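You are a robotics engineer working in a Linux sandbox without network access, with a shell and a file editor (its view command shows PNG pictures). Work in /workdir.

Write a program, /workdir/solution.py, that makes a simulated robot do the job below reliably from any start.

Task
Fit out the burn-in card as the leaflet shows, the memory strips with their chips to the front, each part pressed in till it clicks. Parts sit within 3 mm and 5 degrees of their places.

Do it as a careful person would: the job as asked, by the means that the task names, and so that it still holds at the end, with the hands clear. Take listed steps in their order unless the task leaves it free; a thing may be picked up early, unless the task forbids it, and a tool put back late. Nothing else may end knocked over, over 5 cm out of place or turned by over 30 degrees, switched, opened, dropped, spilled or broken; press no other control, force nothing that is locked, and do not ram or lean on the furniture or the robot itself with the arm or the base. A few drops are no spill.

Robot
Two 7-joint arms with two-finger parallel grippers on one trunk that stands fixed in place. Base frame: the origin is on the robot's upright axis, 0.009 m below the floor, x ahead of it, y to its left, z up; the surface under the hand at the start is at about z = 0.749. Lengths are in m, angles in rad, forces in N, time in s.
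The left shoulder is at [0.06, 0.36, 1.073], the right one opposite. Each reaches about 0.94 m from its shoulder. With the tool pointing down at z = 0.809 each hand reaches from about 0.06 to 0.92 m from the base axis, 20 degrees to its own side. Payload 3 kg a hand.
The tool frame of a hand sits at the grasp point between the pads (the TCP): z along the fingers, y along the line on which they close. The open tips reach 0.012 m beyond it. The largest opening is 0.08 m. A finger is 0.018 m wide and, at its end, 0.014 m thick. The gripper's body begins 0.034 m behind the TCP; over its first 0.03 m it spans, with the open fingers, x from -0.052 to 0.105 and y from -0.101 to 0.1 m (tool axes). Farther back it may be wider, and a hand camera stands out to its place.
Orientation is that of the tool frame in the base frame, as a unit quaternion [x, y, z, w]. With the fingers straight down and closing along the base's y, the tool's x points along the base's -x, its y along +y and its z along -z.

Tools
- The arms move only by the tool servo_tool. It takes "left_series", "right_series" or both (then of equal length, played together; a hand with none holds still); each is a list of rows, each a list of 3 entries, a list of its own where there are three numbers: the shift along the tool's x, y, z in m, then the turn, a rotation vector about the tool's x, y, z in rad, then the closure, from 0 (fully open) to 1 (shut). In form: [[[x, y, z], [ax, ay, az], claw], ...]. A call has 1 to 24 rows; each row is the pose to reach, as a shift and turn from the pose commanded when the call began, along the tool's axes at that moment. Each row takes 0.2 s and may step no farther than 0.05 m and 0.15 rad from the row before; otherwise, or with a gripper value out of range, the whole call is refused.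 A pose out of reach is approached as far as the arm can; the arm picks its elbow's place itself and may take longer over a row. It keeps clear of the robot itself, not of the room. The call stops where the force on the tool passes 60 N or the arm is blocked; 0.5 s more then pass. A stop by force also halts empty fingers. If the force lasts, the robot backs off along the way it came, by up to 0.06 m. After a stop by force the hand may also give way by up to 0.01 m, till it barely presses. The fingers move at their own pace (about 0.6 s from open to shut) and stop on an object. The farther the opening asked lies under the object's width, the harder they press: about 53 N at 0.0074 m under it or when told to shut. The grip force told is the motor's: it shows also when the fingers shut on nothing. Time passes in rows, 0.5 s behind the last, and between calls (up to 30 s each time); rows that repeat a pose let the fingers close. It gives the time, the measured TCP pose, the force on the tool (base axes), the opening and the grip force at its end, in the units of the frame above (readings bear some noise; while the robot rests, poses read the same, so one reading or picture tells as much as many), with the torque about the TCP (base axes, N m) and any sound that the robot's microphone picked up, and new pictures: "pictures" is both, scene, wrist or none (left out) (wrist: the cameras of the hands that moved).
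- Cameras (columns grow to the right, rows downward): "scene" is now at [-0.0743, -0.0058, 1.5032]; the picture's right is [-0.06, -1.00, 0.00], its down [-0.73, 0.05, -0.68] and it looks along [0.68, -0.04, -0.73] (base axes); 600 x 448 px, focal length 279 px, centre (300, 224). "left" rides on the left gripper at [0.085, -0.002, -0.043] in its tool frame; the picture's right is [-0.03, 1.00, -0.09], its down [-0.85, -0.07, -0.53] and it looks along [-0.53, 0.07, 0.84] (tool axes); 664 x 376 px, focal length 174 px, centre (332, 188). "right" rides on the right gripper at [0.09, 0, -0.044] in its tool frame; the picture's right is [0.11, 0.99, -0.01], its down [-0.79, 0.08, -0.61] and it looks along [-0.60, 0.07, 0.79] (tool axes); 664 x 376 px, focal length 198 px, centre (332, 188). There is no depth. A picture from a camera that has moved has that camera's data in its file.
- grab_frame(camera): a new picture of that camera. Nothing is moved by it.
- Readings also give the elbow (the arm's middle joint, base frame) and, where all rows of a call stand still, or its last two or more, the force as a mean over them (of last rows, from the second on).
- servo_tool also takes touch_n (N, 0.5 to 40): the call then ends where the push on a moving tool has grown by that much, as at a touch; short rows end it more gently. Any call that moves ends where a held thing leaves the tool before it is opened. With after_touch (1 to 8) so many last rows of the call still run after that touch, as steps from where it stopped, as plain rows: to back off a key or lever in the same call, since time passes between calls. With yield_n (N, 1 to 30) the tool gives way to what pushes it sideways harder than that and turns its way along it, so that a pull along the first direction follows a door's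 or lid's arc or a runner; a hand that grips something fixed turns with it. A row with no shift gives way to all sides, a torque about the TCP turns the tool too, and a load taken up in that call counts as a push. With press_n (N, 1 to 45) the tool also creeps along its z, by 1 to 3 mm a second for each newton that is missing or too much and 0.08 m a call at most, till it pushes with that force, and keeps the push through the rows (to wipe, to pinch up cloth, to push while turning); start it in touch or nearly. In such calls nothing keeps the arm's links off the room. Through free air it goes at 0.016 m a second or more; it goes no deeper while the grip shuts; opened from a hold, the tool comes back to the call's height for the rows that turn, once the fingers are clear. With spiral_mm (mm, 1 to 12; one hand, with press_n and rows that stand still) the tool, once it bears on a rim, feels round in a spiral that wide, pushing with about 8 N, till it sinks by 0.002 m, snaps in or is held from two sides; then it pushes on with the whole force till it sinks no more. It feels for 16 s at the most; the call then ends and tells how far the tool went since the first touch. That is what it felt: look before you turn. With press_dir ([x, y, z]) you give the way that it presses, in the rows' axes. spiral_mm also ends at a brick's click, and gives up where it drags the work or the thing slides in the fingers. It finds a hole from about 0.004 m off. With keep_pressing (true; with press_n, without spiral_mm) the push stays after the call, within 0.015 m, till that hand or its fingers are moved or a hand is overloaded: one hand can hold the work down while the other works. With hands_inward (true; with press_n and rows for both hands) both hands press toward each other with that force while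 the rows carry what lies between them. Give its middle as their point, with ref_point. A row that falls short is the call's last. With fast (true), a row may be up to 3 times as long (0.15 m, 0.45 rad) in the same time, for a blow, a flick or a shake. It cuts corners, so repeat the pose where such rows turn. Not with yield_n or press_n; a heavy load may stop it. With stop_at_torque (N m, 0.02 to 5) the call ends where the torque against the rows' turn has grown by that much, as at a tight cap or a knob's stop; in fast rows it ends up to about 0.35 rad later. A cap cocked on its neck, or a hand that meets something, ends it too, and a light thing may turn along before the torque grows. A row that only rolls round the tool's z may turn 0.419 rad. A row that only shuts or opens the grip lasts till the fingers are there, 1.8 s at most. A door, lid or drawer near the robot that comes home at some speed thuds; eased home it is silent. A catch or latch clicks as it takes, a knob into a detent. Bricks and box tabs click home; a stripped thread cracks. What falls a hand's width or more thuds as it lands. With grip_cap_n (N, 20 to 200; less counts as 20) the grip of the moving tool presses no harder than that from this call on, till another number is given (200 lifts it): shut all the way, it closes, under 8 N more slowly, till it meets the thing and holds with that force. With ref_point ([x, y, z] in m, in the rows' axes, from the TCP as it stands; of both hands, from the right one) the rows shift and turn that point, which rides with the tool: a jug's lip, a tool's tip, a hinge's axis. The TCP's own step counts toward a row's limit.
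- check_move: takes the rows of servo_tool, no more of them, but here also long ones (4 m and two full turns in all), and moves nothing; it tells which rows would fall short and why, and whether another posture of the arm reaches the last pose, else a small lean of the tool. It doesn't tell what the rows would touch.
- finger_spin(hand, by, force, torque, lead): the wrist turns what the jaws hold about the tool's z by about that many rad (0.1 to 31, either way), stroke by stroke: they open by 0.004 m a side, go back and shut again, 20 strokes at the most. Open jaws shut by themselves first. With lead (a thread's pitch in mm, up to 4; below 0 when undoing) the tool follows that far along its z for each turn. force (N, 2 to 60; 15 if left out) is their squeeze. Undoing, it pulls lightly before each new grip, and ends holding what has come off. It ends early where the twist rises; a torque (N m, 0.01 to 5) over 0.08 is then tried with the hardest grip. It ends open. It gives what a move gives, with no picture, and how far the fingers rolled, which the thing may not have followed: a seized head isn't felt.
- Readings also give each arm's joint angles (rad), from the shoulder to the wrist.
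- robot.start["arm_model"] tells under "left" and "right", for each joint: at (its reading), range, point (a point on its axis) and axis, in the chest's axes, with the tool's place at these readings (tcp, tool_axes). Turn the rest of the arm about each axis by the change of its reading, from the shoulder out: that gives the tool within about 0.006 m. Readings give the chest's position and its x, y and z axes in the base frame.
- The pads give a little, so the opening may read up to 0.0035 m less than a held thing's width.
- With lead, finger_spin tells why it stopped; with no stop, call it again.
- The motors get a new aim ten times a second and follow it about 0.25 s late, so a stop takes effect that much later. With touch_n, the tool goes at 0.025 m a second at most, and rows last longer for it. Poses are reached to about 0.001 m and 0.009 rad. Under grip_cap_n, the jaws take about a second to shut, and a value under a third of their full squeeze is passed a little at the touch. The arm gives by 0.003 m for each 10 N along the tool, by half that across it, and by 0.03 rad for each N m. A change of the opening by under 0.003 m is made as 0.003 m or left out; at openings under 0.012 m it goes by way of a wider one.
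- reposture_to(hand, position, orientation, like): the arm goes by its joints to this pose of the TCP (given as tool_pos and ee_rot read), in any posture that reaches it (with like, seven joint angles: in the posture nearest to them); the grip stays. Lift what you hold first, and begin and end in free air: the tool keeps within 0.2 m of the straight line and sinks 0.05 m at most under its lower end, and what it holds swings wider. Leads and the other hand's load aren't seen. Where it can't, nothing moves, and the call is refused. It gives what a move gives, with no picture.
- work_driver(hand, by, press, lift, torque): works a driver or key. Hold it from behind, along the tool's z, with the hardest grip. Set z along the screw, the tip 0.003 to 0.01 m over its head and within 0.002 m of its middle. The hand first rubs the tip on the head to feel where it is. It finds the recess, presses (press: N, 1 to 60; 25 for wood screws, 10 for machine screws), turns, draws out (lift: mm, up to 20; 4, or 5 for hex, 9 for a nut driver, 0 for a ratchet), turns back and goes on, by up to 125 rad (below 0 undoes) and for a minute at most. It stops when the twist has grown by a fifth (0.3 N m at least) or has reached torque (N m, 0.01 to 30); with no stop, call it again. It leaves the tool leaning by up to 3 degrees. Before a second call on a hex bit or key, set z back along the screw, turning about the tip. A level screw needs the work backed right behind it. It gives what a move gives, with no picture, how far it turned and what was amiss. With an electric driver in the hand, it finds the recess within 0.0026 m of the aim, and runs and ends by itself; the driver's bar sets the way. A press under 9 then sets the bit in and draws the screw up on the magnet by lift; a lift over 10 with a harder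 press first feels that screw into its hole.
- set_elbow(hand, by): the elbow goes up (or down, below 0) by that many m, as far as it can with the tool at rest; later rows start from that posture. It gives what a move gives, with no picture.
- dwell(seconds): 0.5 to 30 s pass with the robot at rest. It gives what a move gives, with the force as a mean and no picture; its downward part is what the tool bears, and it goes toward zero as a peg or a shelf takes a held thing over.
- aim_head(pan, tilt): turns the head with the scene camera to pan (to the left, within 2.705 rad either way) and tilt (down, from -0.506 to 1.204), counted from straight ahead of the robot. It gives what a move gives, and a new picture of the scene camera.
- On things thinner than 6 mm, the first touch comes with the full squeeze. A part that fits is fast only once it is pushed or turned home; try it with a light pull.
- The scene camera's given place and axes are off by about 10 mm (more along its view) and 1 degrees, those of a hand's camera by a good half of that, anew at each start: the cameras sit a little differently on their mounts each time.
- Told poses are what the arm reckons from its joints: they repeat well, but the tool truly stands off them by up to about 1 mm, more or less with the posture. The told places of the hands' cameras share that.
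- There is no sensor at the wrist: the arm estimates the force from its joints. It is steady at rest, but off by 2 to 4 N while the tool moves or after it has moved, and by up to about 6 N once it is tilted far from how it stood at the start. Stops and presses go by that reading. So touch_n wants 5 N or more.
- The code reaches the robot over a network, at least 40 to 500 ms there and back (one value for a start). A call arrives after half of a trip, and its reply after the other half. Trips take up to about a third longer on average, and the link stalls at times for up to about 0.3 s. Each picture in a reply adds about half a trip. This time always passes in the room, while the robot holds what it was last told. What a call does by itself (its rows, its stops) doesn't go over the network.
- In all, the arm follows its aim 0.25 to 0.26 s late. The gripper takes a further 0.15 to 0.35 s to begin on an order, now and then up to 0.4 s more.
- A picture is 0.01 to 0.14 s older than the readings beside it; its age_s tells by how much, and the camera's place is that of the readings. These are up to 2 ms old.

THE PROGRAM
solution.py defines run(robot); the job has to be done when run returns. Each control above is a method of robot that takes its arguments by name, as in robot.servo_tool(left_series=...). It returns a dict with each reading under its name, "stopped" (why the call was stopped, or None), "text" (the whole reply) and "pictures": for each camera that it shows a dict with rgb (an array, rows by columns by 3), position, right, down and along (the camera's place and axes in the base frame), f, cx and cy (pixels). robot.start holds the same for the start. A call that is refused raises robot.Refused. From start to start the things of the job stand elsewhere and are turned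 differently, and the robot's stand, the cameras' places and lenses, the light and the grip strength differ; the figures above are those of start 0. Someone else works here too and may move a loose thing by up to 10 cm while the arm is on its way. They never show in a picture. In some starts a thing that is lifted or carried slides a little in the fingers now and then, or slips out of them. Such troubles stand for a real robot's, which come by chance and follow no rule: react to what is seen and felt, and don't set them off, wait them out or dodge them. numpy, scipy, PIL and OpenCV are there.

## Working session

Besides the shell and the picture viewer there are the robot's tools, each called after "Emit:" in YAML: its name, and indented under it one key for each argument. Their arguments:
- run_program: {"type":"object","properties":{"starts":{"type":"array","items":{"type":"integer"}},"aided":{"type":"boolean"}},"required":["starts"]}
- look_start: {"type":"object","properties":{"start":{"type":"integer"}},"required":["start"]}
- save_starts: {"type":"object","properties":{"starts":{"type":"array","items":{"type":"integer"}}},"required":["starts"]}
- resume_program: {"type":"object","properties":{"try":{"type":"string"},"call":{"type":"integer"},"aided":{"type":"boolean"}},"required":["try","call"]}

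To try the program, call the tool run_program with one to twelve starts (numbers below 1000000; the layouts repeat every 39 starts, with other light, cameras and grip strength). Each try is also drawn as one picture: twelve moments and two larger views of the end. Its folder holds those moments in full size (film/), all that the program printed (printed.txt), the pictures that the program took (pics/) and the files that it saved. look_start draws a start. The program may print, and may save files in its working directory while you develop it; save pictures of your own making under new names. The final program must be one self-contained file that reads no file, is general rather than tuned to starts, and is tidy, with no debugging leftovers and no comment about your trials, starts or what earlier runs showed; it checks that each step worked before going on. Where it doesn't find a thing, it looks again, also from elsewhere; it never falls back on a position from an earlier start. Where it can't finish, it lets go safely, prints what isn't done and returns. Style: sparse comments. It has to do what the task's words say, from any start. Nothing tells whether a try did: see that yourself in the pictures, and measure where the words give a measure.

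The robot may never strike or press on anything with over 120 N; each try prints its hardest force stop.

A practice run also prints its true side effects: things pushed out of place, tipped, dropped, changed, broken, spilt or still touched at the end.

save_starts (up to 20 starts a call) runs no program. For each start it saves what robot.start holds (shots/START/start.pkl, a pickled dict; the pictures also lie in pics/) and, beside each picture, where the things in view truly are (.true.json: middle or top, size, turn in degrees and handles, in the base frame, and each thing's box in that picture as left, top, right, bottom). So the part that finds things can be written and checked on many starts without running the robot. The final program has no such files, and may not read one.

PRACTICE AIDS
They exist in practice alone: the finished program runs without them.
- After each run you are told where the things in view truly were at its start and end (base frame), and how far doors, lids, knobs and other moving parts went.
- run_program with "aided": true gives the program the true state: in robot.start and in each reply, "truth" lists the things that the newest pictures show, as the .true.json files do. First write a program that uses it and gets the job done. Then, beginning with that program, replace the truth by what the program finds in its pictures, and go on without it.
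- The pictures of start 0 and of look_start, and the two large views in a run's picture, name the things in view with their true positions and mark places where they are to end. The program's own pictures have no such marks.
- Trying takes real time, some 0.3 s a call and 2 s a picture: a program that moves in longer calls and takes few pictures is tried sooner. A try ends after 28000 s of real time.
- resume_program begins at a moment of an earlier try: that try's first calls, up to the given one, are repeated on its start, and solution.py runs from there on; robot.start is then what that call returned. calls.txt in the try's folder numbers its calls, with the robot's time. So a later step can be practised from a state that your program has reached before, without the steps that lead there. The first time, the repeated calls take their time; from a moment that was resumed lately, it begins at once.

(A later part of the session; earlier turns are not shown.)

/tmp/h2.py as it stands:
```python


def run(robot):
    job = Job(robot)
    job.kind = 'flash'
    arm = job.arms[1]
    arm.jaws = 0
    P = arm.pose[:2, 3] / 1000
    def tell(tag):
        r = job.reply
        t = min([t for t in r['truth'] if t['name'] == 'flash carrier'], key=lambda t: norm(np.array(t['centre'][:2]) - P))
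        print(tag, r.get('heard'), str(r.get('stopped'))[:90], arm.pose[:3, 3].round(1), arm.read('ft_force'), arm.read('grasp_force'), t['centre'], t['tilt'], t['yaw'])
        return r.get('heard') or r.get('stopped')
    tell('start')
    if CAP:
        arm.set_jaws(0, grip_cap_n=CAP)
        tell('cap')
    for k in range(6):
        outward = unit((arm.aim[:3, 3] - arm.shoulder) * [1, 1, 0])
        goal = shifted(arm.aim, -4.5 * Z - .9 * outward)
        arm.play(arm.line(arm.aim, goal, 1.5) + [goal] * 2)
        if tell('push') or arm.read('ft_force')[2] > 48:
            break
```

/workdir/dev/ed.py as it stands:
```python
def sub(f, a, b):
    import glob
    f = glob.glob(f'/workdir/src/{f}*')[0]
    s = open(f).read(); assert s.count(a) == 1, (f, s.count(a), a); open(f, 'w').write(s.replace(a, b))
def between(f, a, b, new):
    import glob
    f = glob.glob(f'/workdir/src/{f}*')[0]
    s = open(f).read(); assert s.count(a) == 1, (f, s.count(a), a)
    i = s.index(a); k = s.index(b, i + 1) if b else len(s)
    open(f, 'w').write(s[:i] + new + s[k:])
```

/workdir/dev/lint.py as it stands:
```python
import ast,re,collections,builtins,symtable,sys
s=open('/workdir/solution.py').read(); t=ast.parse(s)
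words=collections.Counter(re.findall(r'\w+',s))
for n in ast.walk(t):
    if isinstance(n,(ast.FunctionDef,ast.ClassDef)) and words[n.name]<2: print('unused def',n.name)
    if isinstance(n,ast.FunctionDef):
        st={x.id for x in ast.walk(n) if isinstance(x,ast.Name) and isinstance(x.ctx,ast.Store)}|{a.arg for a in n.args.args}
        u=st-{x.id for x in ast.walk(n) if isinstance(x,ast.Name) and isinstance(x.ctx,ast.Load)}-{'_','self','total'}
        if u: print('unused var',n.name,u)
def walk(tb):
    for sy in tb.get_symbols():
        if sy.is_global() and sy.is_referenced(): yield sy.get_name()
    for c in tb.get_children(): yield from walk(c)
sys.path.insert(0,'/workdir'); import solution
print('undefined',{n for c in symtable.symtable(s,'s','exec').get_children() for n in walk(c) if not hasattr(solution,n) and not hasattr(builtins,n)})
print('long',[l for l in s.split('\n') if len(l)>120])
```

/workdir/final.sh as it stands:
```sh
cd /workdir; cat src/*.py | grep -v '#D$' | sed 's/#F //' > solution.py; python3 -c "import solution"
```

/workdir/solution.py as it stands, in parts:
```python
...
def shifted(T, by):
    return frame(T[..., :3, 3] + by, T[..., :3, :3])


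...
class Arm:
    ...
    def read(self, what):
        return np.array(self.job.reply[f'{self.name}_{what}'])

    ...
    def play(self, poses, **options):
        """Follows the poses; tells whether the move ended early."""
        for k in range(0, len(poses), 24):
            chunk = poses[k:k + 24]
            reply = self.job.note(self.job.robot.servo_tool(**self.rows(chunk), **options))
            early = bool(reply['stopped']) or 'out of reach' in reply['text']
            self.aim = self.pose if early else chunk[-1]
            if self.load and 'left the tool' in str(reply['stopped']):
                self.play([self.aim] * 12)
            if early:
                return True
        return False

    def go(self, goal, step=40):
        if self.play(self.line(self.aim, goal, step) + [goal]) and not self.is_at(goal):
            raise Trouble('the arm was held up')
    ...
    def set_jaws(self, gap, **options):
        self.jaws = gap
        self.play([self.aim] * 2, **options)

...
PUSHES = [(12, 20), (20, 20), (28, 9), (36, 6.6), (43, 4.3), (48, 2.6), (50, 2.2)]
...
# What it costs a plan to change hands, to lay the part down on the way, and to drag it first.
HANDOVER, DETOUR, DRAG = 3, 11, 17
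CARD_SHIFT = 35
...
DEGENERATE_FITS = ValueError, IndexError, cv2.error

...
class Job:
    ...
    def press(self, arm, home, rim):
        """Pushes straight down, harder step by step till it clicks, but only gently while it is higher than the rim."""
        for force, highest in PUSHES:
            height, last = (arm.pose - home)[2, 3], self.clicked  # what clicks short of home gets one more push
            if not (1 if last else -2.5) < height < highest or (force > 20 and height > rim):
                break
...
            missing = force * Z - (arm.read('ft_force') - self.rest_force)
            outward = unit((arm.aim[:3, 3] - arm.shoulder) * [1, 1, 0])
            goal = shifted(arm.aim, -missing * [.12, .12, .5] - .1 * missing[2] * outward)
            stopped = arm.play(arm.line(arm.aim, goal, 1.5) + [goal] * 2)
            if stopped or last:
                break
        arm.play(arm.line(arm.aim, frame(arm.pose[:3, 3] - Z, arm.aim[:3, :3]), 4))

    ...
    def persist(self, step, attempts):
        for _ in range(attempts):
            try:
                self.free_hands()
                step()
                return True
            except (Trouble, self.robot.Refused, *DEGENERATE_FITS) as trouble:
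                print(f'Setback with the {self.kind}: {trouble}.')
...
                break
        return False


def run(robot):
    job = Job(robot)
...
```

```bash
cd /workdir/dev && python3 - <<'E'
from ed import *
sub('60', """            missing = force * Z""", """            if force > 20 and arm.read('grasp_force') > PRESSING_GRIP + 4:
                arm.set_jaws(0, grip_cap_n=PRESSING_GRIP)
            missing = force * Z""")
sub('60', """# What it costs a plan""", """# A grip that lets the pads slide when a part shoots home, which softens the blow.
PRESSING_GRIP = 30
# What it costs a plan""")
sub('60', """ATTEMPTS = 16
""", """ATTEMPTS, SEARCHES = 16, 5
""")
sub('60', """        return False


def run""", """            if self.vain_searches == SEARCHES:
                self.vain_searches = 0
                break
        return False


def run""")
E
cd .. && bash final.sh && python3 dev/lint.py && cp solution.py /tmp/solution_v6.py && sed -n '1,/tell(.start.)/p' /tmp/h2.py >> solution.py && cat >> solution.py <<'E'
    job.rest_force = arm.read('ft_force') * 0
    note = job.note
    def spy(reply):
        note(reply); tell('.'); return reply
    job.note = spy
    job.press(arm, shifted(arm.aim, -4.2 * Z), np.inf)
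E
for b in 022 023 026 062 064 065; do for r in runs/${b}_*; do echo "$r $(wc -l < $r/calls.txt) $(stat -c %y $r/solution.py | cut -c12-19) $(stat -c %z $r/calls.txt | cut -c12-19)"; done; done
```

```text
undefined set()
long []
runs/022_start2 1363 01:15:07 01:47:10
runs/022_start3 1100 01:15:06 01:45:49
runs/022_start4 1218 01:15:07 01:47:49
runs/022_start5 842 01:15:11 01:38:51
runs/023_start10 849 01:56:01 02:28:51
runs/023_start11 1153 01:55:59 02:32:25
runs/023_start6 1441 01:56:29 02:36:43
runs/023_start7 1060 01:56:00 02:28:01
runs/023_start8 909 01:55:56 02:24:02
runs/023_start9 2061 01:56:31 02:53:15
runs/026_start39 348 04:54:44 05:06:21
runs/026_start40 350 04:54:50 05:07:12
runs/026_start42 259 04:55:23 05:03:58
runs/026_start44 348 04:54:49 05:05:57
runs/026_start46 322 04:54:45 05:04:21
runs/026_start49 350 04:55:24 05:06:16
runs/026_start51 346 04:55:27 05:06:59
runs/026_start52 353 04:55:28 05:06:39
runs/062_start200 1277 07:16:56 08:00:52
runs/062_start201 992 07:16:53 07:51:04
runs/062_start202 927 07:16:57 07:48:09
runs/062_start203 989 07:16:55 07:52:25
runs/064_start204 982 08:14:42 08:47:34
runs/064_start205 1006 08:14:41 08:47:15
runs/064_start206 1053 08:14:40 08:50:33
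runs/064_start207 1030 08:14:40 08:49:56
runs/065_start208 986 08:55:43 09:26:21
runs/065_start209 767 08:55:46 09:24:08
runs/065_start210 3124 08:55:43 10:17:57
runs/065_start211 1143 08:55:40 09:34:47
```

Emit:
resume_program:
  try: "065_start209"
  call: 562
  aided: true

```text
start 209: the program ran to its end; ended at 1132 s after 6 calls; force stops 1, the hardest at 136 N; side effects: bi flash1 is still touched; picture: runs/067_start209/film.png
truly, at the start (base frame, m): memory strip middle [0.755, 0.323, 0.753], turned -169.0 degrees; memory strip middle [0.76, 0.3, 0.753], turned -169.0 degrees; memory strip middle [0.764, 0.276, 0.753], turned -169.0 degrees; memory strip middle [0.768, 0.253, 0.753], turned -169.0 degrees; flash carrier middle [0.885, -0.135, 0.743], turned 62.0 degrees; flash carrier middle [0.579, -0.22, 0.743], turned -90.0 degrees; heat sink middle [0.842, -0.226, 0.743], turned -144.0 degrees; orange relay middle [0.675, -0.126, 0.746], turned -71.0 degrees; blade fuse middle [0.782, -0.221, 0.734], turned -167.0 degrees; blade fuse middle [0.565, -0.159, 0.734], turned 136.0 degrees; bias link middle [0.729, -0.209, 0.736], turned 159.0 degrees; bias link middle [0.701, -0.078, 0.742], turned 27.0 degrees; cube sensor middle [0.608, 0.354, 0.748], turned -72.0 degrees; round sensor middle [0.592, 0.404, 0.754], turned -72.0 degrees; clamp thumb nut middle [0.664, 0.371, 0.748], turned -72.0 degrees; plug holder middle [0.72, -0.126, 0.739], turned -92.0 degrees
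truly, at the end (base frame, m): memory strip middle [0.721, 0.092, 0.763], turned -93.0 degrees; memory strip middle [0.696, 0.093, 0.763], turned -93.0 degrees; memory strip middle [0.746, 0.091, 0.763], turned -93.0 degrees; memory strip middle [0.771, 0.09, 0.763], turned -93.0 degrees; flash carrier middle [0.885, -0.135, 0.743], turned 62.0 degrees; flash carrier middle [0.653, 0.15, 0.758], turned -93.0 degrees; heat sink middle [0.842, -0.226, 0.743], turned -144.0 degrees; orange relay middle [0.756, -0.014, 0.762], turned 87.0 degrees; blade fuse middle [0.692, -0.011, 0.757], turned 87.0 degrees; blade fuse middle [0.719, -0.012, 0.757], turned 87.0 degrees; bias link middle [0.729, -0.209, 0.736], turned 159.0 degrees; bias link middle [0.701, -0.078, 0.742], turned 27.0 degrees; burn-in card middle [0.701, 0.07, 0.748], turned -93.0 degrees; memory strip holder middle [0.762, 0.289, 0.74], turned -78.0 degrees; cube sensor middle [0.608, 0.354, 0.748], turned -72.0 degrees; clamp thumb nut middle [0.664, 0.371, 0.748], turned -72.0 degrees
start None stopped in row 4 (left hand): the force on the tool changed by as much as was asked; the c [654.3 149.4 773.2] [ 1.8 -0.3 -0.5] 63.7 [0.654, 0.15, 0.762] 0 -93.0
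. None None [654.1 149.2 773.1] [-4.3  0.4 11.8] 63.9 [0.654, 0.15, 0.762] 0 -93.0
. None None [654.  149.2 773. ] [-4.9 -0.8 19.9] 64.2 [0.654, 0.15, 0.762] 0 -93.0
. None None [654.2 149.2 773.1] [-6.2 -0.6 21.1] 33.3 [0.654, 0.15, 0.762] 0 -93.0
. None None [653.8 149.1 772.7] [-4.  -0.9 26.1] 33.6 [0.653, 0.15, 0.762] 0 -93.0
. snap stopped in row 5 (left hand): the force on the tool passed its limit at 136 N (the reading [652.7 148.8 769. ] [-1.1 -0.5  1.4] 33.8 [0.653, 0.15, 0.758] 0 -93.0
. None None [652.7 148.8 769.1] [-0.1 -0.2  3.9] 33.7 [0.653, 0.15, 0.758] 0 -93.0
```

```bash
cd /workdir && bash final.sh && python3 dev/lint.py; ls src; wc -l solution.py; grep -n "PUSHES\|PRESSING_GRIP\|SEARCHES" src/*.py; grep -n "def press" -A95 src/60_job.py; cat /tmp/h2.py
```

```text
undefined set()
long []
10_geometry.py
20_models.py
30_camera.py
35_card.py
38_room.py
40_parts.py
45_bench.py
50_arm.py
60_job.py
2276 solution.py
src/60_job.py:13:PUSHES = [(12, 20), (20, 20), (28, 9), (36, 6.6), (43, 4.3), (48, 2.6), (50, 2.2)]
src/60_job.py:15:PRESSING_GRIP = 30
src/60_job.py:19:ATTEMPTS, SEARCHES = 16, 5
src/60_job.py:612:        for force, highest in PUSHES:
src/60_job.py:616:            if force > 20 and arm.read('grasp_force') > PRESSING_GRIP + 4:
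src/60_job.py:617:                arm.set_jaws(0, grip_cap_n=PRESSING_GRIP)
src/60_job.py:783:            if self.vain_searches == SEARCHES:
610:    def press(self, arm, home, rim):
611-        """Pushes straight down, harder step by step till it clicks, but only gently while it is higher than the rim."""
612-        for force, highest in PUSHES:
613-            height, last = (arm.pose - home)[2, 3], self.clicked  # what clicks short of home gets one more push
614-            if not (1 if last else -2.5) < height < highest or (force > 20 and height > rim):
615-                break
616-            if force > 20 and arm.read('grasp_force') > PRESSING_GRIP + 4:
617-                arm.set_jaws(0, grip_cap_n=PRESSING_GRIP)
618-            missing = force * Z - (arm.read('ft_force') - self.rest_force)
619-            outward = unit((arm.aim[:3, 3] - arm.shoulder) * [1, 1, 0])
620-            goal = shifted(arm.aim, -missing * [.12, .12, .5] - .1 * missing[2] * outward)
621-            stopped = arm.play(arm.line(arm.aim, goal, 1.5) + [goal] * 2)
622-            log('   push', (arm.pose - arm.aim)[:3, 3].round(1), (arm.read('ft_force') - self.rest_force).round(), round((arm.pose - home)[2, 3], 1))  #D
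623-            if stopped or last:
624-                break
625-        arm.play(arm.line(arm.aim, frame(arm.pose[:3, 3] - Z, arm.aim[:3, :3]), 4))
626-
627-    def release(self, arm):
628-        """Lets go of the part in its socket; tells whether it stayed. If it came along, it is gripped again."""
629-        clicked = self.clicked
630-        arm.let_go()
631-        if clicked and not self.clicked:
632-            arm.set_jaws(0)
633-            arm.load = None if arm.is_empty else self.shape
634-        return not arm.load
635-
636-    def fingertip_pose(self):
637-        """An arm and the pose in which its closed fingertips would rest on the middle of the seated part."""
638-        turns = np.array([tool(azimuth, tilt) for azimuth in (90, -90) for tilt in range(-24, 25, 8)])
639-        tips = 12 * Z - np.outer(np.sign(turns[:, 2, 0].round(2)), X) * 9 * (BODY[self.kind][1] > 12)
640-        poses = self.seats[0] @ frame(self.shape.corners[:, 2].max() * Z, turns) @ frame(-tips)
641-        ways = [(cost + 8 * abs(pose[2, 0]), arm, pose) for arm, costs in self.pose_costs(poses, 0).items()
642-                for cost, pose in zip(costs, poses) if cost < np.inf]
643-        for _, arm, pose in sorted(ways, key=lambda way: way[0]):
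644-            if arm.reaches(pose):
645-                return arm, pose
646-        raise Trouble('no hand gets at its socket')
647-
648:    def press_with_fingertips(self):
649-        arm, home = self.fingertip_pose()
650-        arm.set_jaws(0, grip_cap_n=20)
651-        arm.travel(shifted(home, 25 * Z))
652-        self.rest_force = arm.read('ft_force')
653-        arm.feel(-26 * Z, 1.5)
654-        log('  fingertips', arm.name, home[:3, 2], (arm.pose - home)[2, 3])  #D
655-        if (arm.pose - home)[2, 3] < PLUNGE[self.kind]:
656-            self.press(arm, home, PLUNGE[self.kind] - 1)
657-        arm.go(shifted(home, 25 * Z), 8)
658-        if not self.clicked:
659-            raise Trouble("it doesn't click in")
660-
661-    def seat(self, arm):
662-        """Brings the held part into its socket, by way of the other hand if need be, and presses it home."""
663-        balked = 0
664-        for _ in range(6):
665-            _, awkward = hold_costs([arm.grip], np.array(BODY[self.kind]) * self.bench.scale / 2)
666-            costs = self.seat_costs(shifted(arm.grip, .7 * Z)[None], [arm.gap + SLACK - 2])[arm][:, 0] + awkward
667-            log('  seat cost', costs)  #D
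668-            way = next((k for k in np.argsort(costs) if costs[k] < 10 and arm.reaches(self.seats[k] @ arm.grip)), None)
669-            if way is None or arm.holds_by_rim:
670-                arm = self.hand_over(arm)
671-                continue
672-            if self.hover(arm, way) and self.insert(arm, way) and self.release(arm):
673-                return
674-            balked += 1
675-            if balked == 3:
676-                self.hints[self.kind].append(self.seats[0][:3, 3])
677-                break
678-            self.inspect(arm)
679-        raise Trouble("it doesn't go into its socket")
680-
681-    def make_room(self):
682-        """Draws the card a little forward if a hand could hardly get at its hindmost slot."""
683-        bench = self.bench
684-        self.leads()
685-        self.weigh_seating()
686-        if any(takers and takers[0][0] < 4 for takers in self.takers.values()):
687-            return
688-        hands, angles = self.seats[0] @ frame(9 * Z, np.array([tool(0), tool(180)])), np.arange(-90, 91, 10)
689-        goals = self.card_home - CARD_SHIFT * turn(np.outer(angles, Z)) @ bench.card[:3, 1]
690-        pulls = (goals - bench.card[:3, 3]) * [1, 1, 0]
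691-        costs = [np.min([*self.pose_costs(shifted(hands, pull), SLACK).values()], initial=6) + bench.cover(pull) / 20
692-                 for pull in pulls]
693-        pull = pulls[np.argmin(costs + abs(angles) / 60)]
694-        log('  room', np.round(costs, 1), pull)  #D
695-        if norm(pull) > 10:
696-            self.pull_card(pull)
697-            raise Trouble('the card had to be drawn forward first')
698-
699-    def pull_card(self, pull):
700-        """Slides the card over the mat by one of its sockets."""
701-        bench, width = self.bench, 25 * self.bench.scale
702-        poses = bench.card @ frame(np.r_[-26, -52, 0] * bench.scale + 14 * Z, np.array([tool(0), tool(180)]))
703-        costs = [self.pose_costs(shifted(poses, share * pull), width + SLACK) for share in (0, 1)]
704-        ways = sorted(itertools.product(self.arms, (0, 1)), key=lambda way: sum(cost[way[0]][way[1]] for cost in costs))
705-        for arm, pose in ((arm, poses[k]) for arm, k in ways if costs[0][arm][k] < np.inf and arm.reaches(poses[k])):
706-            arm.jaws, self.card_lost = width + SLACK, True
707-            arm.travel(shifted(pose, 30 * Z))
708-            if arm.feel(-30 * Z, 3) < 2:
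709-                arm.set_jaws(0, grip_cap_n=20)
710-                log('  card held', arm.name, arm.gap, arm.read('ft_force'))  #D
711-                if abs(arm.gap - width) < 4:
712-                    arm.feel(pull, 2, 30)
713-                log('  card pulled', (arm.pose - pose)[:3, 3], arm.read('ft_force'))  #D
714-            return arm.let_go()
715-
716-    def will_be_barred(self, T):
717-        """Tells whether the fitted strips would leave hardly a way to the part at T."""
718-        bench = self.bench
719-        bench.chart([apply(T, self.shape.corners)], 5, [apply(bench.seats(kind, mouth)[0], bench.shape(kind).corners)
720-                                                        for kind, mouths in STEPS[:2] for mouth in mouths])
721-        ways = self.rough_ways(T)
722-        bench.chart()
723-        log('  barred?', len(ways))  #D
724-        return len(ways) < 60
725-
726-    def bring_forward(self):
727-        """Lays in the open any part of the kind that is on the card, or behind it where it couldn't be got at later."""
728-        bench, hinted = self.bench, len(self.hints[self.kind])
729-        leads = [lead for k, lead in enumerate(self.leads())
730-                 if k < hinted or (abs(apply(inv(bench.card), np.array(lead)) - [0, 130, 0]) < [190, 50, 50]).all()]
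731-        self.weigh_seating(0)
732-        for lead, (T,) in self.sightings(leads):
733-            if (bench.is_on_card(T) or self.will_be_barred(T)) and self.pick(lead, [T]):
734-                self.free_hands()
735-
736-    def fit(self):
737-        """One go at fetching a part and fitting it."""
738-        bench, self.clicked, self.rest_force = self.bench, False, None
739-        leads = self.leads()
740-        self.weigh_seating()
741-        if not any(self.takers.values()):
742-            self.places = None
743-            raise Trouble('no hand gets at its socket')


def run(robot):
    job = Job(robot)
    job.kind = 'flash'
    arm = job.arms[1]
    arm.jaws = 0
    P = arm.pose[:2, 3] / 1000
    def tell(tag):
        r = job.reply
        t = min([t for t in r['truth'] if t['name'] == 'flash carrier'], key=lambda t: norm(np.array(t['centre'][:2]) - P))
        print(tag, r.get('heard'), str(r.get('stopped'))[:90], arm.pose[:3, 3].round(1), arm.read('ft_force'), arm.read('grasp_force'), t['centre'], t['tilt'], t['yaw'])
        return r.get('heard') or r.get('stopped')
    tell('start')
    if CAP:
        arm.set_jaws(0, grip_cap_n=CAP)
        tell('cap')
    for k in range(6):
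        outward = unit((arm.aim[:3, 3] - arm.shoulder) * [1, 1, 0])
        goal = shifted(arm.aim, -4.5 * Z - .9 * outward)
        arm.play(arm.line(arm.aim, goal, 1.5) + [goal] * 2)
        if tell('push') or arm.read('ft_force')[2] > 48:
            break
```

```bash
cd /workdir && sed -n 10,20p src/60_job.py; python3 - <<'E'
import re
p='src/60_job.py'; L=open(p).read().split('\n')
i=L.index('PRESSING_GRIP = 30')
del L[i]
if L[i-1].startswith('#'): del L[i-1]
j=[k for k,l in enumerate(L) if 'PRESSING_GRIP' in l]
for k in reversed(j): del L[k]
open(p,'w').write('\n'.join(L))
E
bash final.sh && python3 dev/lint.py; diff /tmp/solution_v5.py solution.py; python3 -c "import solution"; cp solution.py /tmp/solution_v7.py; nproc
```

```text
                   (60, 130), (-110, 130), (-290, 90), (-280, -110), (-110, -190), (-170, -320)])
SEARCH = [(0, 0), (0, -1.2), (0, 1.2), (1.2, 0), (-1.2, 0), (0, 0)]
# Forces of the pushes, each with the greatest height from which a part may be let shoot home under it.
PUSHES = [(12, 20), (20, 20), (28, 9), (36, 6.6), (43, 4.3), (48, 2.6), (50, 2.2)]
# A grip that lets the pads slide when a part shoots home, which softens the blow.
PRESSING_GRIP = 30
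# What it costs a plan to change hands, to lay the part down on the way, and to drag it first.
HANDOVER, DETOUR, DRAG = 3, 11, 17
CARD_SHIFT = 35
ATTEMPTS, SEARCHES = 16, 5
ATTEMPTS = 9  #D
undefined set()
long []
1536c1536
< ATTEMPTS = 16
---
> ATTEMPTS, SEARCHES = 16, 5
2251a2252,2254
>             if self.vain_searches == SEARCHES:
>                 self.vain_searches = 0
>                 break
2
```

Emit:
run_program:
  starts: [212,213,214,215,216,217,218,219,220]

```text
start 212: the program ran to its end; ended at 2225 s after 1031 calls; force stops 0; side effects: none; picture: runs/068_start212/film.png
truly, at the start (base frame, m): memory strip middle [0.636, 0.249, 0.76], turned -16.0 degrees; memory strip middle [0.629, 0.226, 0.76], turned -16.0 degrees; memory strip middle [0.623, 0.204, 0.76], turned -16.0 degrees; memory strip middle [0.616, 0.181, 0.76], turned -16.0 degrees; flash carrier middle [0.776, -0.151, 0.752], turned -109.0 degrees; flash carrier middle [0.709, -0.137, 0.755], turned -35.0 degrees; heat sink middle [0.799, -0.21, 0.75], turned 152.0 degrees; orange relay middle [0.528, 0.123, 0.747], turned -147.0 degrees; blade fuse middle [0.602, -0.284, 0.741], turned -174.0 degrees; blade fuse middle [0.508, -0.061, 0.741], turned -72.0 degrees; bias link middle [0.734, -0.289, 0.743], turned 149.0 degrees; bias link middle [0.526, 0.045, 0.743], turned -151.0 degrees; cube sensor middle [0.627, 0.334, 0.755], turned -107.0 degrees; round sensor middle [0.643, 0.384, 0.759], turned -107.0 degrees; clamp thumb nut middle [0.682, 0.315, 0.754], turned -107.0 degrees; memory strip holder middle [0.626, 0.216, 0.747], turned -106.0 degrees
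truly, at the end (base frame, m): memory strip middle [0.684, 0.033, 0.769], turned -83.0 degrees; memory strip middle [0.66, 0.03, 0.769], turned -83.0 degrees; memory strip middle [0.708, 0.036, 0.769], turned -83.0 degrees; memory strip middle [0.732, 0.039, 0.769], turned -84.0 degrees; flash carrier middle [0.614, 0.029, 0.765], turned -83.0 degrees; flash carrier middle [0.609, 0.078, 0.765], turned 96.0 degrees; heat sink middle [0.62, -0.019, 0.765], turned -84.0 degrees; orange relay middle [0.735, -0.064, 0.768], turned -83.0 degrees; blade fuse middle [0.698, -0.068, 0.763], turned 97.0 degrees; blade fuse middle [0.672, -0.071, 0.763], turned 96.0 degrees; bias link middle [0.641, -0.069, 0.766], turned 97.0 degrees; bias link middle [0.614, -0.072, 0.766], turned 97.0 degrees; socket thumb nut middle [0.553, -0.471, 0.803], turned -47.0 degrees; pressure plate middle [0.579, -0.499, 0.791], turned -47.0 degrees; socket thumb nut middle [0.606, -0.527, 0.803], turned -47.0 degrees; guide frame middle [0.579, -0.499, 0.776], turned -47.0 degrees
Setback with the fuse: it wasn't found where a hand can take it.
All parts have clicked in.

start 213: the program ran to its end; ended at 1912 s after 913 calls; force stops 0; side effects: none; picture: runs/068_start213/film.png
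truly, at the start (base frame, m): memory strip middle [0.716, 0.171, 0.757], turned -48.0 degrees; memory strip middle [0.701, 0.157, 0.757], turned 132.0 degrees; memory strip middle [0.684, 0.142, 0.757], turned 132.0 degrees; memory strip middle [0.667, 0.126, 0.757], turned 132.0 degrees; flash carrier middle [0.681, -0.371, 0.747], turned -22.0 degrees; flash carrier middle [0.765, -0.411, 0.747], turned -119.0 degrees; heat sink middle [0.842, -0.221, 0.747], turned 78.0 degrees; orange relay middle [0.507, -0.196, 0.745], turned -178.0 degrees; blade fuse middle [0.498, -0.098, 0.739], turned 70.0 degrees; blade fuse middle [0.545, -0.142, 0.739], turned 65.0 degrees; bias link middle [0.576, -0.064, 0.741], turned -140.0 degrees; bias link middle [0.779, -0.219, 0.745], turned 140.0 degrees; scorched contact block middle [0.572, -0.378, 0.752], turned -59.0 degrees; spare part pad middle [0.572, -0.378, 0.74]; plug holder middle [0.684, -0.245, 0.744], turned -111.0 degrees; socket thumb nut middle [0.6, -0.503, 0.804], turned -55.0 degrees
truly, at the end (base frame, m): memory strip middle [0.733, -0.043, 0.767], turned -99.0 degrees; memory strip middle [0.756, -0.047, 0.767], turned -99.0 degrees; memory strip middle [0.779, -0.051, 0.767], turned -100.0 degrees; memory strip middle [0.803, -0.055, 0.767], turned -99.0 degrees; flash carrier middle [0.69, -0.032, 0.762], turned -99.0 degrees; flash carrier middle [0.698, 0.015, 0.762], turned 81.0 degrees; heat sink middle [0.682, -0.079, 0.762], turned 81.0 degrees; orange relay middle [0.778, -0.152, 0.766], turned -99.0 degrees; blade fuse middle [0.717, -0.141, 0.761], turned 80.0 degrees; blade fuse middle [0.742, -0.146, 0.761], turned 80.0 degrees; bias link middle [0.689, -0.131, 0.763], turned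 80.0 degrees; bias link middle [0.663, -0.127, 0.763], turned 81.0 degrees; socket thumb nut middle [0.6, -0.503, 0.804], turned -55.0 degrees; pressure plate middle [0.623, -0.536, 0.792], turned -55.0 degrees; socket thumb nut middle [0.646, -0.569, 0.804], turned -55.0 degrees; guide frame middle [0.623, -0.536, 0.776], turned -55.0 degrees
Setback with the strip: it can't be fitted as it is held.
Setback with the strip: something is in the way of the fingers.
All parts have clicked in.

start 214: the program ran to its end; ended at 2616 s after 1149 calls; force stops 0; side effects: none; picture: runs/068_start214/film.png
truly, at the start (base frame, m): memory strip middle [0.609, 0.211, 0.766], turned -159.0 degrees; memory strip middle [0.617, 0.19, 0.766], turned -159.0 degrees; memory strip middle [0.625, 0.169, 0.766], turned -159.0 degrees; memory strip middle [0.633, 0.148, 0.766], turned -159.0 degrees; flash carrier middle [0.736, -0.161, 0.756], turned -179.0 degrees; flash carrier middle [0.731, 0.033, 0.756], turned 77.0 degrees; heat sink middle [0.75, -0.11, 0.756], turned -40.0 degrees; orange relay middle [0.763, -0.231, 0.754], turned -153.0 degrees; blade fuse middle [0.734, -0.064, 0.748], turned -124.0 degrees; bias link middle [0.342, -0.161, 0.75], turned 146.0 degrees; bias link middle [0.49, -0.072, 0.75], turned 112.0 degrees; spacer sleeve middle [0.63, 0.301, 0.786], turned -92.0 degrees; clamp thumb nut middle [0.572, 0.302, 0.761], turned -92.0 degrees; spacer sleeve middle [0.631, 0.353, 0.786], turned -92.0 degrees; cube sensor middle [0.517, 0.306, 0.762], turned -92.0 degrees; clamp thumb nut middle [0.574, 0.356, 0.761], turned -92.0 degrees
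truly, at the end (base frame, m): memory strip middle [0.668, 0.007, 0.775], turned -86.0 degrees; memory strip middle [0.644, 0.005, 0.775], turned -86.0 degrees; memory strip middle [0.598, 0.002, 0.775], turned -86.0 degrees; memory strip middle [0.621, 0.004, 0.775], turned -86.0 degrees; flash carrier middle [0.552, 0.05, 0.771], turned -86.0 degrees; flash carrier middle [0.555, 0.003, 0.771], turned -86.0 degrees; heat sink middle [0.558, -0.043, 0.771], turned -87.0 degrees; orange relay middle [0.665, -0.091, 0.774], turned 93.0 degrees; blade fuse middle [0.63, -0.093, 0.77], turned 96.0 degrees; blade fuse middle [0.605, -0.095, 0.77], turned 93.0 degrees; bias link middle [0.575, -0.091, 0.772], turned 93.0 degrees; bias link middle [0.55, -0.093, 0.772], turned 94.0 degrees; fixture plate middle [0.488, 0.514, 0.801], turned -139.0 degrees; socket thumb nut middle [0.647, -0.483, 0.805], turned -93.0 degrees; socket thumb nut middle [0.644, -0.553, 0.805], turned -93.0 degrees; pressure plate middle [0.646, -0.518, 0.794], turned -93.0 degrees
Setback with the relay: it has to be laid in the open first.
Setback with the fuse: it can't be fitted as it is held.
All parts have clicked in.

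start 215: the program ran to its end; ended at 1981 s after 1063 calls; force stops 1, the hardest at 60 N; side effects: none; picture: runs/068_start215/film.png
truly, at the start (base frame, m): memory strip middle [0.776, 0.18, 0.764], turned -16.0 degrees; memory strip middle [0.77, 0.158, 0.764], turned -16.0 degrees; memory strip middle [0.763, 0.136, 0.764], turned -16.0 degrees; memory strip middle [0.757, 0.114, 0.764], turned -16.0 degrees; flash carrier middle [0.617, -0.279, 0.759], turned -72.0 degrees; flash carrier middle [0.833, -0.042, 0.754], turned 97.0 degrees; heat sink middle [0.564, -0.279, 0.757], turned 62.0 degrees; orange relay middle [0.806, -0.319, 0.751], turned 11.0 degrees; blade fuse middle [0.578, -0.142, 0.745], turned -5.0 degrees; blade fuse middle [0.527, -0.228, 0.745], turned -111.0 degrees; bias link middle [0.552, -0.03, 0.747], turned -15.0 degrees; bias link middle [0.746, -0.332, 0.752], turned 2.0 degrees; scorched contact block middle [0.598, -0.404, 0.757], turned -54.0 degrees; spare part pad middle [0.598, -0.404, 0.746]; plug holder middle [0.671, -0.283, 0.751], turned -86.0 degrees; socket thumb nut middle [0.548, -0.53, 0.802], turned -142.0 degrees
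truly, at the end (base frame, m): memory strip middle [0.689, -0.019, 0.773], turned -82.0 degrees; memory strip middle [0.713, -0.016, 0.773], turned -83.0 degrees; memory strip middle [0.736, -0.013, 0.773], turned -83.0 degrees; memory strip middle [0.76, -0.01, 0.773], turned -82.0 degrees; flash carrier middle [0.645, -0.021, 0.769], turned 98.0 degrees; flash carrier middle [0.639, 0.026, 0.769], turned -83.0 degrees; heat sink middle [0.651, -0.068, 0.769], turned 97.0 degrees; orange relay middle [0.764, -0.111, 0.772], turned 97.0 degrees; blade fuse middle [0.703, -0.118, 0.767], turned 97.0 degrees; blade fuse middle [0.728, -0.115, 0.767], turned 98.0 degrees; bias link middle [0.646, -0.12, 0.769], turned 97.0 degrees; bias link middle [0.672, -0.117, 0.769], turned -83.0 degrees; socket thumb nut middle [0.548, -0.53, 0.802], turned -142.0 degrees; socket thumb nut middle [0.492, -0.575, 0.802], turned -142.0 degrees; pressure plate middle [0.52, -0.553, 0.791], turned -142.0 degrees; guide frame middle [0.52, -0.553, 0.778], turned -142.0 degrees
Setback with the relay: it has to be laid in the open first.
Setback with the sink: it doesn't click in.
Setback with the link: it slipped out of the fingers.
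All parts have clicked in.

start 216: the program ran to its end; ended at 1774 s after 940 calls; force stops 0; side effects: none; picture: runs/068_start216/film.png
truly, at the start (base frame, m): memory strip middle [0.783, 0.217, 0.763], turned 138.0 degrees; memory strip middle [0.767, 0.2, 0.763], turned 138.0 degrees; memory strip middle [0.752, 0.183, 0.763], turned 138.0 degrees; memory strip middle [0.736, 0.166, 0.763], turned 138.0 degrees; flash carrier middle [0.827, -0.073, 0.753], turned -30.0 degrees; flash carrier middle [0.84, -0.203, 0.753], turned -114.0 degrees; heat sink middle [0.553, -0.052, 0.753], turned 123.0 degrees; orange relay middle [0.698, -0.309, 0.75], turned -95.0 degrees; blade fuse middle [0.79, -0.266, 0.745], turned 38.0 degrees; blade fuse middle [0.584, -0.181, 0.75], turned 26.0 degrees; bias link middle [0.574, 0.028, 0.747], turned -6.0 degrees; bias link middle [0.688, -0.242, 0.753], turned -149.0 degrees; cube sensor middle [0.69, 0.322, 0.76], turned -97.0 degrees; round sensor middle [0.697, 0.374, 0.764], turned -97.0 degrees; plug holder middle [0.643, -0.198, 0.75], turned -99.0 degrees; clamp thumb nut middle [0.748, 0.313, 0.758], turned -97.0 degrees
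truly, at the end (base frame, m): memory strip middle [0.784, -0.019, 0.772], turned -114.0 degrees; memory strip middle [0.763, -0.009, 0.772], turned -114.0 degrees; memory strip middle [0.719, 0.01, 0.772], turned -114.0 degrees; memory strip middle [0.741, 0.001, 0.772], turned -114.0 degrees; flash carrier middle [0.7, 0.075, 0.768], turned -114.0 degrees; flash carrier middle [0.68, 0.032, 0.768], turned -114.0 degrees; heat sink middle [0.661, -0.012, 0.768], turned 66.0 degrees; orange relay middle [0.736, -0.106, 0.771], turned 66.0 degrees; blade fuse middle [0.679, -0.081, 0.767], turned 67.0 degrees; blade fuse middle [0.703, -0.092, 0.767], turned -114.0 degrees; bias link middle [0.63, -0.053, 0.769], turned -114.0 degrees; bias link middle [0.655, -0.065, 0.77], turned 66.0 degrees; socket thumb nut middle [0.611, -0.48, 0.806], turned -78.0 degrees; socket thumb nut middle [0.627, -0.554, 0.806], turned -78.0 degrees; pressure plate middle [0.619, -0.517, 0.794], turned -78.0 degrees; guide frame middle [0.619, -0.517, 0.779], turned -78.0 degrees
Setback with the strip: it can't be fitted as it is held.
All parts have clicked in.

start 217: the program ran to its end; ended at 2354 s after 1188 calls; force stops 1, the hardest at 72 N; side effects: none; picture: runs/068_start217/film.png
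truly, at the start (base frame, m): memory strip middle [0.641, 0.265, 0.766], turned -159.0 degrees; memory strip middle [0.649, 0.244, 0.766], turned -159.0 degrees; memory strip middle [0.657, 0.222, 0.766], turned -159.0 degrees; memory strip middle [0.666, 0.201, 0.766], turned -159.0 degrees; flash carrier middle [0.734, 0.001, 0.756], turned 35.0 degrees; flash carrier middle [0.819, -0.18, 0.756], turned 10.0 degrees; heat sink middle [0.878, -0.176, 0.756], turned 49.0 degrees; orange relay middle [0.65, -0.295, 0.753], turned 147.0 degrees; blade fuse middle [0.786, -0.14, 0.748], turned -111.0 degrees; blade fuse middle [0.527, -0.141, 0.748], turned 118.0 degrees; bias link middle [0.636, -0.221, 0.756], turned 92.0 degrees; bias link middle [0.439, -0.151, 0.75], turned 28.0 degrees; plug holder middle [0.643, -0.184, 0.753], turned -101.0 degrees; spacer sleeve middle [0.62, 0.339, 0.785], turned -87.0 degrees; scorched contact block middle [0.575, -0.332, 0.759], turned -89.0 degrees; spare part pad middle [0.575, -0.332, 0.748], turned -89.0 degrees
truly, at the end (base frame, m): memory strip middle [0.602, 0.039, 0.775], turned -84.0 degrees; memory strip middle [0.625, 0.042, 0.775], turned -85.0 degrees; memory strip middle [0.649, 0.044, 0.775], turned -84.0 degrees; memory strip middle [0.673, 0.046, 0.775], turned -84.0 degrees; flash carrier middle [0.557, 0.039, 0.771], turned 96.0 degrees; flash carrier middle [0.553, 0.086, 0.771], turned -84.0 degrees; heat sink middle [0.562, -0.009, 0.771], turned 95.0 degrees; orange relay middle [0.674, -0.054, 0.775], turned 96.0 degrees; blade fuse middle [0.638, -0.058, 0.77], turned 96.0 degrees; blade fuse middle [0.612, -0.061, 0.77], turned 96.0 degrees; bias link middle [0.555, -0.06, 0.772], turned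 96.0 degrees; bias link middle [0.582, -0.058, 0.772], turned 96.0 degrees; socket thumb nut middle [0.571, -0.511, 0.806], turned -80.0 degrees; socket thumb nut middle [0.559, -0.44, 0.806], turned -80.0 degrees; pressure plate middle [0.565, -0.476, 0.795], turned -80.0 degrees; guide frame middle [0.565, -0.476, 0.781], turned -80.0 degrees
Setback with the fuse: it has to be laid in the open first.
Setback with the sink: it wasn't found where a hand can take it.
Setback with the sink: it had to be drawn into the open first.
Setback with the link: it can't be fitted as it is held.
All parts have clicked in.

start 218: the program ran to its end; ended at 2511 s after 1246 calls; force stops 1, the hardest at 60 N; side effects: none; picture: runs/068_start218/film.png
truly, at the start (base frame, m): memory strip middle [0.636, 0.247, 0.757], turned 18.0 degrees; memory strip middle [0.643, 0.225, 0.757], turned 18.0 degrees; memory strip middle [0.65, 0.203, 0.757], turned 18.0 degrees; memory strip middle [0.657, 0.181, 0.757], turned 18.0 degrees; flash carrier middle [0.712, -0.12, 0.749], turned -174.0 degrees; flash carrier middle [0.854, -0.321, 0.747], turned -90.0 degrees; heat sink middle [0.611, -0.233, 0.747], turned -31.0 degrees; orange relay middle [0.539, -0.076, 0.744], turned 72.0 degrees; blade fuse middle [0.849, -0.056, 0.738], turned -139.0 degrees; blade fuse middle [0.823, -0.25, 0.738], turned -102.0 degrees; bias link middle [0.801, -0.318, 0.74], turned 146.0 degrees; bias link middle [0.598, -0.049, 0.74], turned 159.0 degrees; memory strip holder middle [0.646, 0.215, 0.744], turned -72.0 degrees; spacer sleeve middle [0.694, 0.328, 0.779], turned -78.0 degrees; clamp thumb nut middle [0.633, 0.314, 0.751], turned -78.0 degrees; cube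 sensor middle [0.574, 0.304, 0.754], turned -78.0 degrees
truly, at the end (base frame, m): memory strip middle [0.736, 0.033, 0.766], turned -78.0 degrees; memory strip middle [0.713, 0.029, 0.766], turned -78.0 degrees; memory strip middle [0.689, 0.024, 0.766], turned -78.0 degrees; memory strip middle [0.759, 0.038, 0.766], turned -78.0 degrees; flash carrier middle [0.635, 0.065, 0.762], turned 102.0 degrees; flash carrier middle [0.645, 0.018, 0.762], turned 102.0 degrees; heat sink middle [0.655, -0.028, 0.762], turned 102.0 degrees; orange relay middle [0.771, -0.062, 0.765], turned 101.0 degrees; blade fuse middle [0.736, -0.069, 0.76], turned 102.0 degrees; blade fuse middle [0.71, -0.074, 0.76], turned -79.0 degrees; bias link middle [0.654, -0.08, 0.763], turned -78.0 degrees; bias link middle [0.68, -0.075, 0.763], turned 102.0 degrees; fixture plate middle [0.521, 0.525, 0.791], turned -32.0 degrees; round sensor middle [0.563, 0.357, 0.757], turned -78.0 degrees; clamp thumb nut middle [0.621, 0.371, 0.751], turned -78.0 degrees; spacer sleeve middle [0.682, 0.383, 0.779], turned -78.0 degrees
Setback with the fuse: it slipped out of the fingers.
Setback with the fuse: it has to be laid in the open first.
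Setback with the flash: it wasn't found where a hand can take it.
Setback with the link: something is in the way of the fingers.
Setback with the link: it has to be laid in the open first.
All parts have clicked in.

start 219: the program did not end by itself; ended at 596 s after 332 calls; force stops 0; side effects: none; picture: runs/068_start219/film.png
truly, at the start (base frame, m): memory strip middle [0.637, 0.256, 0.758], turned -13.0 degrees; memory strip middle [0.631, 0.233, 0.758], turned -13.0 degrees; memory strip middle [0.626, 0.21, 0.758], turned -13.0 degrees; memory strip middle [0.62, 0.187, 0.758], turned -13.0 degrees; flash carrier middle [0.416, -0.133, 0.748], turned -175.0 degrees; flash carrier middle [0.505, -0.274, 0.748], turned -27.0 degrees; heat sink middle [0.695, -0.296, 0.748], turned 108.0 degrees; orange relay middle [0.753, -0.313, 0.745], turned 163.0 degrees; blade fuse middle [0.571, -0.191, 0.747], turned -111.0 degrees; blade fuse middle [0.417, -0.075, 0.739], turned -70.0 degrees; bias link middle [0.505, -0.073, 0.741], turned 14.0 degrees; bias link middle [0.67, -0.235, 0.747], turned 129.0 degrees; socket thumb nut middle [0.55, -0.479, 0.804], turned -87.0 degrees; memory strip holder middle [0.629, 0.223, 0.745], turned -103.0 degrees; scorched contact block middle [0.597, -0.359, 0.751], turned -95.0 degrees; spare part pad middle [0.597, -0.359, 0.74], turned -95.0 degrees
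truly, at the end (base frame, m): memory strip middle [0.637, 0.255, 0.758], turned -13.0 degrees; memory strip middle [0.631, 0.232, 0.758], turned -13.0 degrees; memory strip middle [0.626, 0.209, 0.758], turned -13.0 degrees; memory strip middle [0.723, 0.006, 0.768], turned -100.0 degrees; flash carrier middle [0.416, -0.133, 0.748], turned -175.0 degrees; flash carrier middle [0.505, -0.274, 0.748], turned -27.0 degrees; heat sink middle [0.695, -0.296, 0.748], turned 108.0 degrees; orange relay middle [0.753, -0.313, 0.745], turned 163.0 degrees; blade fuse middle [0.571, -0.191, 0.747], turned -111.0 degrees; bias link middle [0.505, -0.073, 0.741], turned 14.0 degrees; bias link middle [0.67, -0.235, 0.747], turned 129.0 degrees; memory strip holder middle [0.629, 0.222, 0.745], turned -103.0 degrees; cube sensor middle [0.644, 0.315, 0.753], turned -95.0 degrees; clamp thumb nut middle [0.702, 0.308, 0.753], turned -95.0 degrees; round sensor middle [0.649, 0.368, 0.759], turned -95.0 degrees; spacer sleeve middle [0.762, 0.304, 0.778], turned -95.0 degrees
Setback with the strip: the card had to be drawn forward first.

start 220: the program did not end by itself; ended at 780 s after 400 calls; force stops 0; side effects: none; picture: runs/068_start220/film.png
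truly, at the start (base frame, m): memory strip middle [0.601, 0.133, 0.77], turned -20.0 degrees; memory strip middle [0.604, 0.103, 0.769], turned 161.0 degrees; memory strip middle [0.59, 0.082, 0.77], turned 161.0 degrees; memory strip middle [0.578, 0.069, 0.77], turned 160.0 degrees; flash carrier middle [0.8, -0.352, 0.759], turned 19.0 degrees; flash carrier middle [0.484, -0.333, 0.759], turned -119.0 degrees; heat sink middle [0.706, -0.396, 0.759], turned 32.0 degrees; orange relay middle [0.522, -0.131, 0.756], turned 128.0 degrees; blade fuse middle [0.818, -0.19, 0.751], turned 128.0 degrees; blade fuse middle [0.534, -0.233, 0.751], turned -26.0 degrees; bias link middle [0.813, -0.085, 0.753], turned 72.0 degrees; bias link middle [0.445, -0.137, 0.753], turned 142.0 degrees; cube sensor middle [0.648, 0.207, 0.765], turned -107.0 degrees; memory strip holder middle [0.59, 0.101, 0.757], turned -110.0 degrees; round sensor middle [0.663, 0.255, 0.771], turned -107.0 degrees; clamp thumb nut middle [0.701, 0.188, 0.764], turned -107.0 degrees
truly, at the end (base frame, m): memory strip middle [0.602, 0.145, 0.77], turned -18.0 degrees; memory strip middle [0.74, -0.078, 0.779], turned -87.0 degrees; memory strip middle [0.589, 0.081, 0.769], turned 162.0 degrees; memory strip middle [0.581, 0.079, 0.77], turned 162.0 degrees; flash carrier middle [0.8, -0.352, 0.759], turned 19.0 degrees; flash carrier middle [0.484, -0.333, 0.759], turned -119.0 degrees; heat sink middle [0.706, -0.396, 0.759], turned 32.0 degrees; orange relay middle [0.522, -0.131, 0.756], turned 128.0 degrees; blade fuse middle [0.818, -0.19, 0.751], turned 128.0 degrees; blade fuse middle [0.534, -0.233, 0.751], turned -26.0 degrees; bias link middle [0.445, -0.137, 0.753], turned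 142.0 degrees; socket thumb nut middle [0.702, -0.634, 0.808], turned -45.0 degrees; pressure plate middle [0.677, -0.608, 0.797], turned -45.0 degrees; guide frame middle [0.677, -0.608, 0.783], turned -45.0 degrees; socket thumb nut middle [0.652, -0.583, 0.808], turned -45.0 degrees; new contact block middle [0.677, -0.608, 0.77], turned -45.0 degrees
Setback with the strip: the fingers missed it.
Setback with the strip: the fingers missed it.
Setback with the strip: the fingers missed it.
```

```bash
cd /workdir; for s in 212 213 214 215 216 217 218 219 220; do d=runs/068_start$s; echo $s $(ls -l --time-style=full-iso $d | awk '{print $7,$9}' | cut -c1-8,19- | tr '\n' ' '); done; tail -3 runs/068_start219/printed.txt runs/068_start219/calls.txt runs/068_start220/printed.txt runs/068_start220/calls.txt 2>/dev/null | cut -c1-300 || true; for f in runs/068_start219/printed.txt runs/068_start220/printed.txt; do cat $f; done; for f in runs/068_start219/calls.txt runs/068_start220/calls.txt; do tail -n 3 $f | cut -c1-250; done
```

```text
212 00:00:00 calls.txt 11:40:47 film 00:00:00 film.png 11:38:44 pics 11:39:58 printed.txt 10:50:29 solution.py
213 00:00:00 calls.txt 11:37:18 film 00:00:00 film.png 11:35:44 pics 11:36:39 printed.txt 10:52:07 solution.py
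214 00:00:00 calls.txt 11:47:06 film 00:00:00 film.png 11:45:14 pics 11:46:12 printed.txt 10:51:22 solution.py
215 00:00:00 calls.txt 11:38:21 film 00:00:00 film.png 11:36:49 pics 11:37:35 printed.txt 10:50:29 solution.py
216 00:00:00 calls.txt 11:33:23 film 00:00:00 film.png 11:31:57 pics 11:32:46 printed.txt 10:50:25 solution.py
217 00:00:00 calls.txt 11:44:31 film 00:00:00 film.png 11:42:38 pics 11:43:31 printed.txt 10:50:29 solution.py
218 00:00:00 calls.txt 11:48:14 film 00:00:00 film.png 11:46:08 pics 11:47:11 printed.txt 10:51:28 solution.py
219 00:00:00 calls.txt 11:07:34 film 00:00:00 film.png 11:03:30 pics 10:55:59 printed.txt 10:51:30 solution.py
220 00:00:00 calls.txt 11:14:31 film 00:00:00 film.png 11:11:42 pics 11:10:21 printed.txt 10:51:17 solution.py
Setback with the strip: the card had to be drawn forward first.
Setback with the strip: the fingers missed it.
Setback with the strip: the fingers missed it.
Setback with the strip: the fingers missed it.
330 587.5 s grab_frame
331 590.7 s check_move
332 595.6 s servo_tool
398 777.2 s grab_frame
399 779.2 s servo_tool
400 779.7 s grab_frame
```

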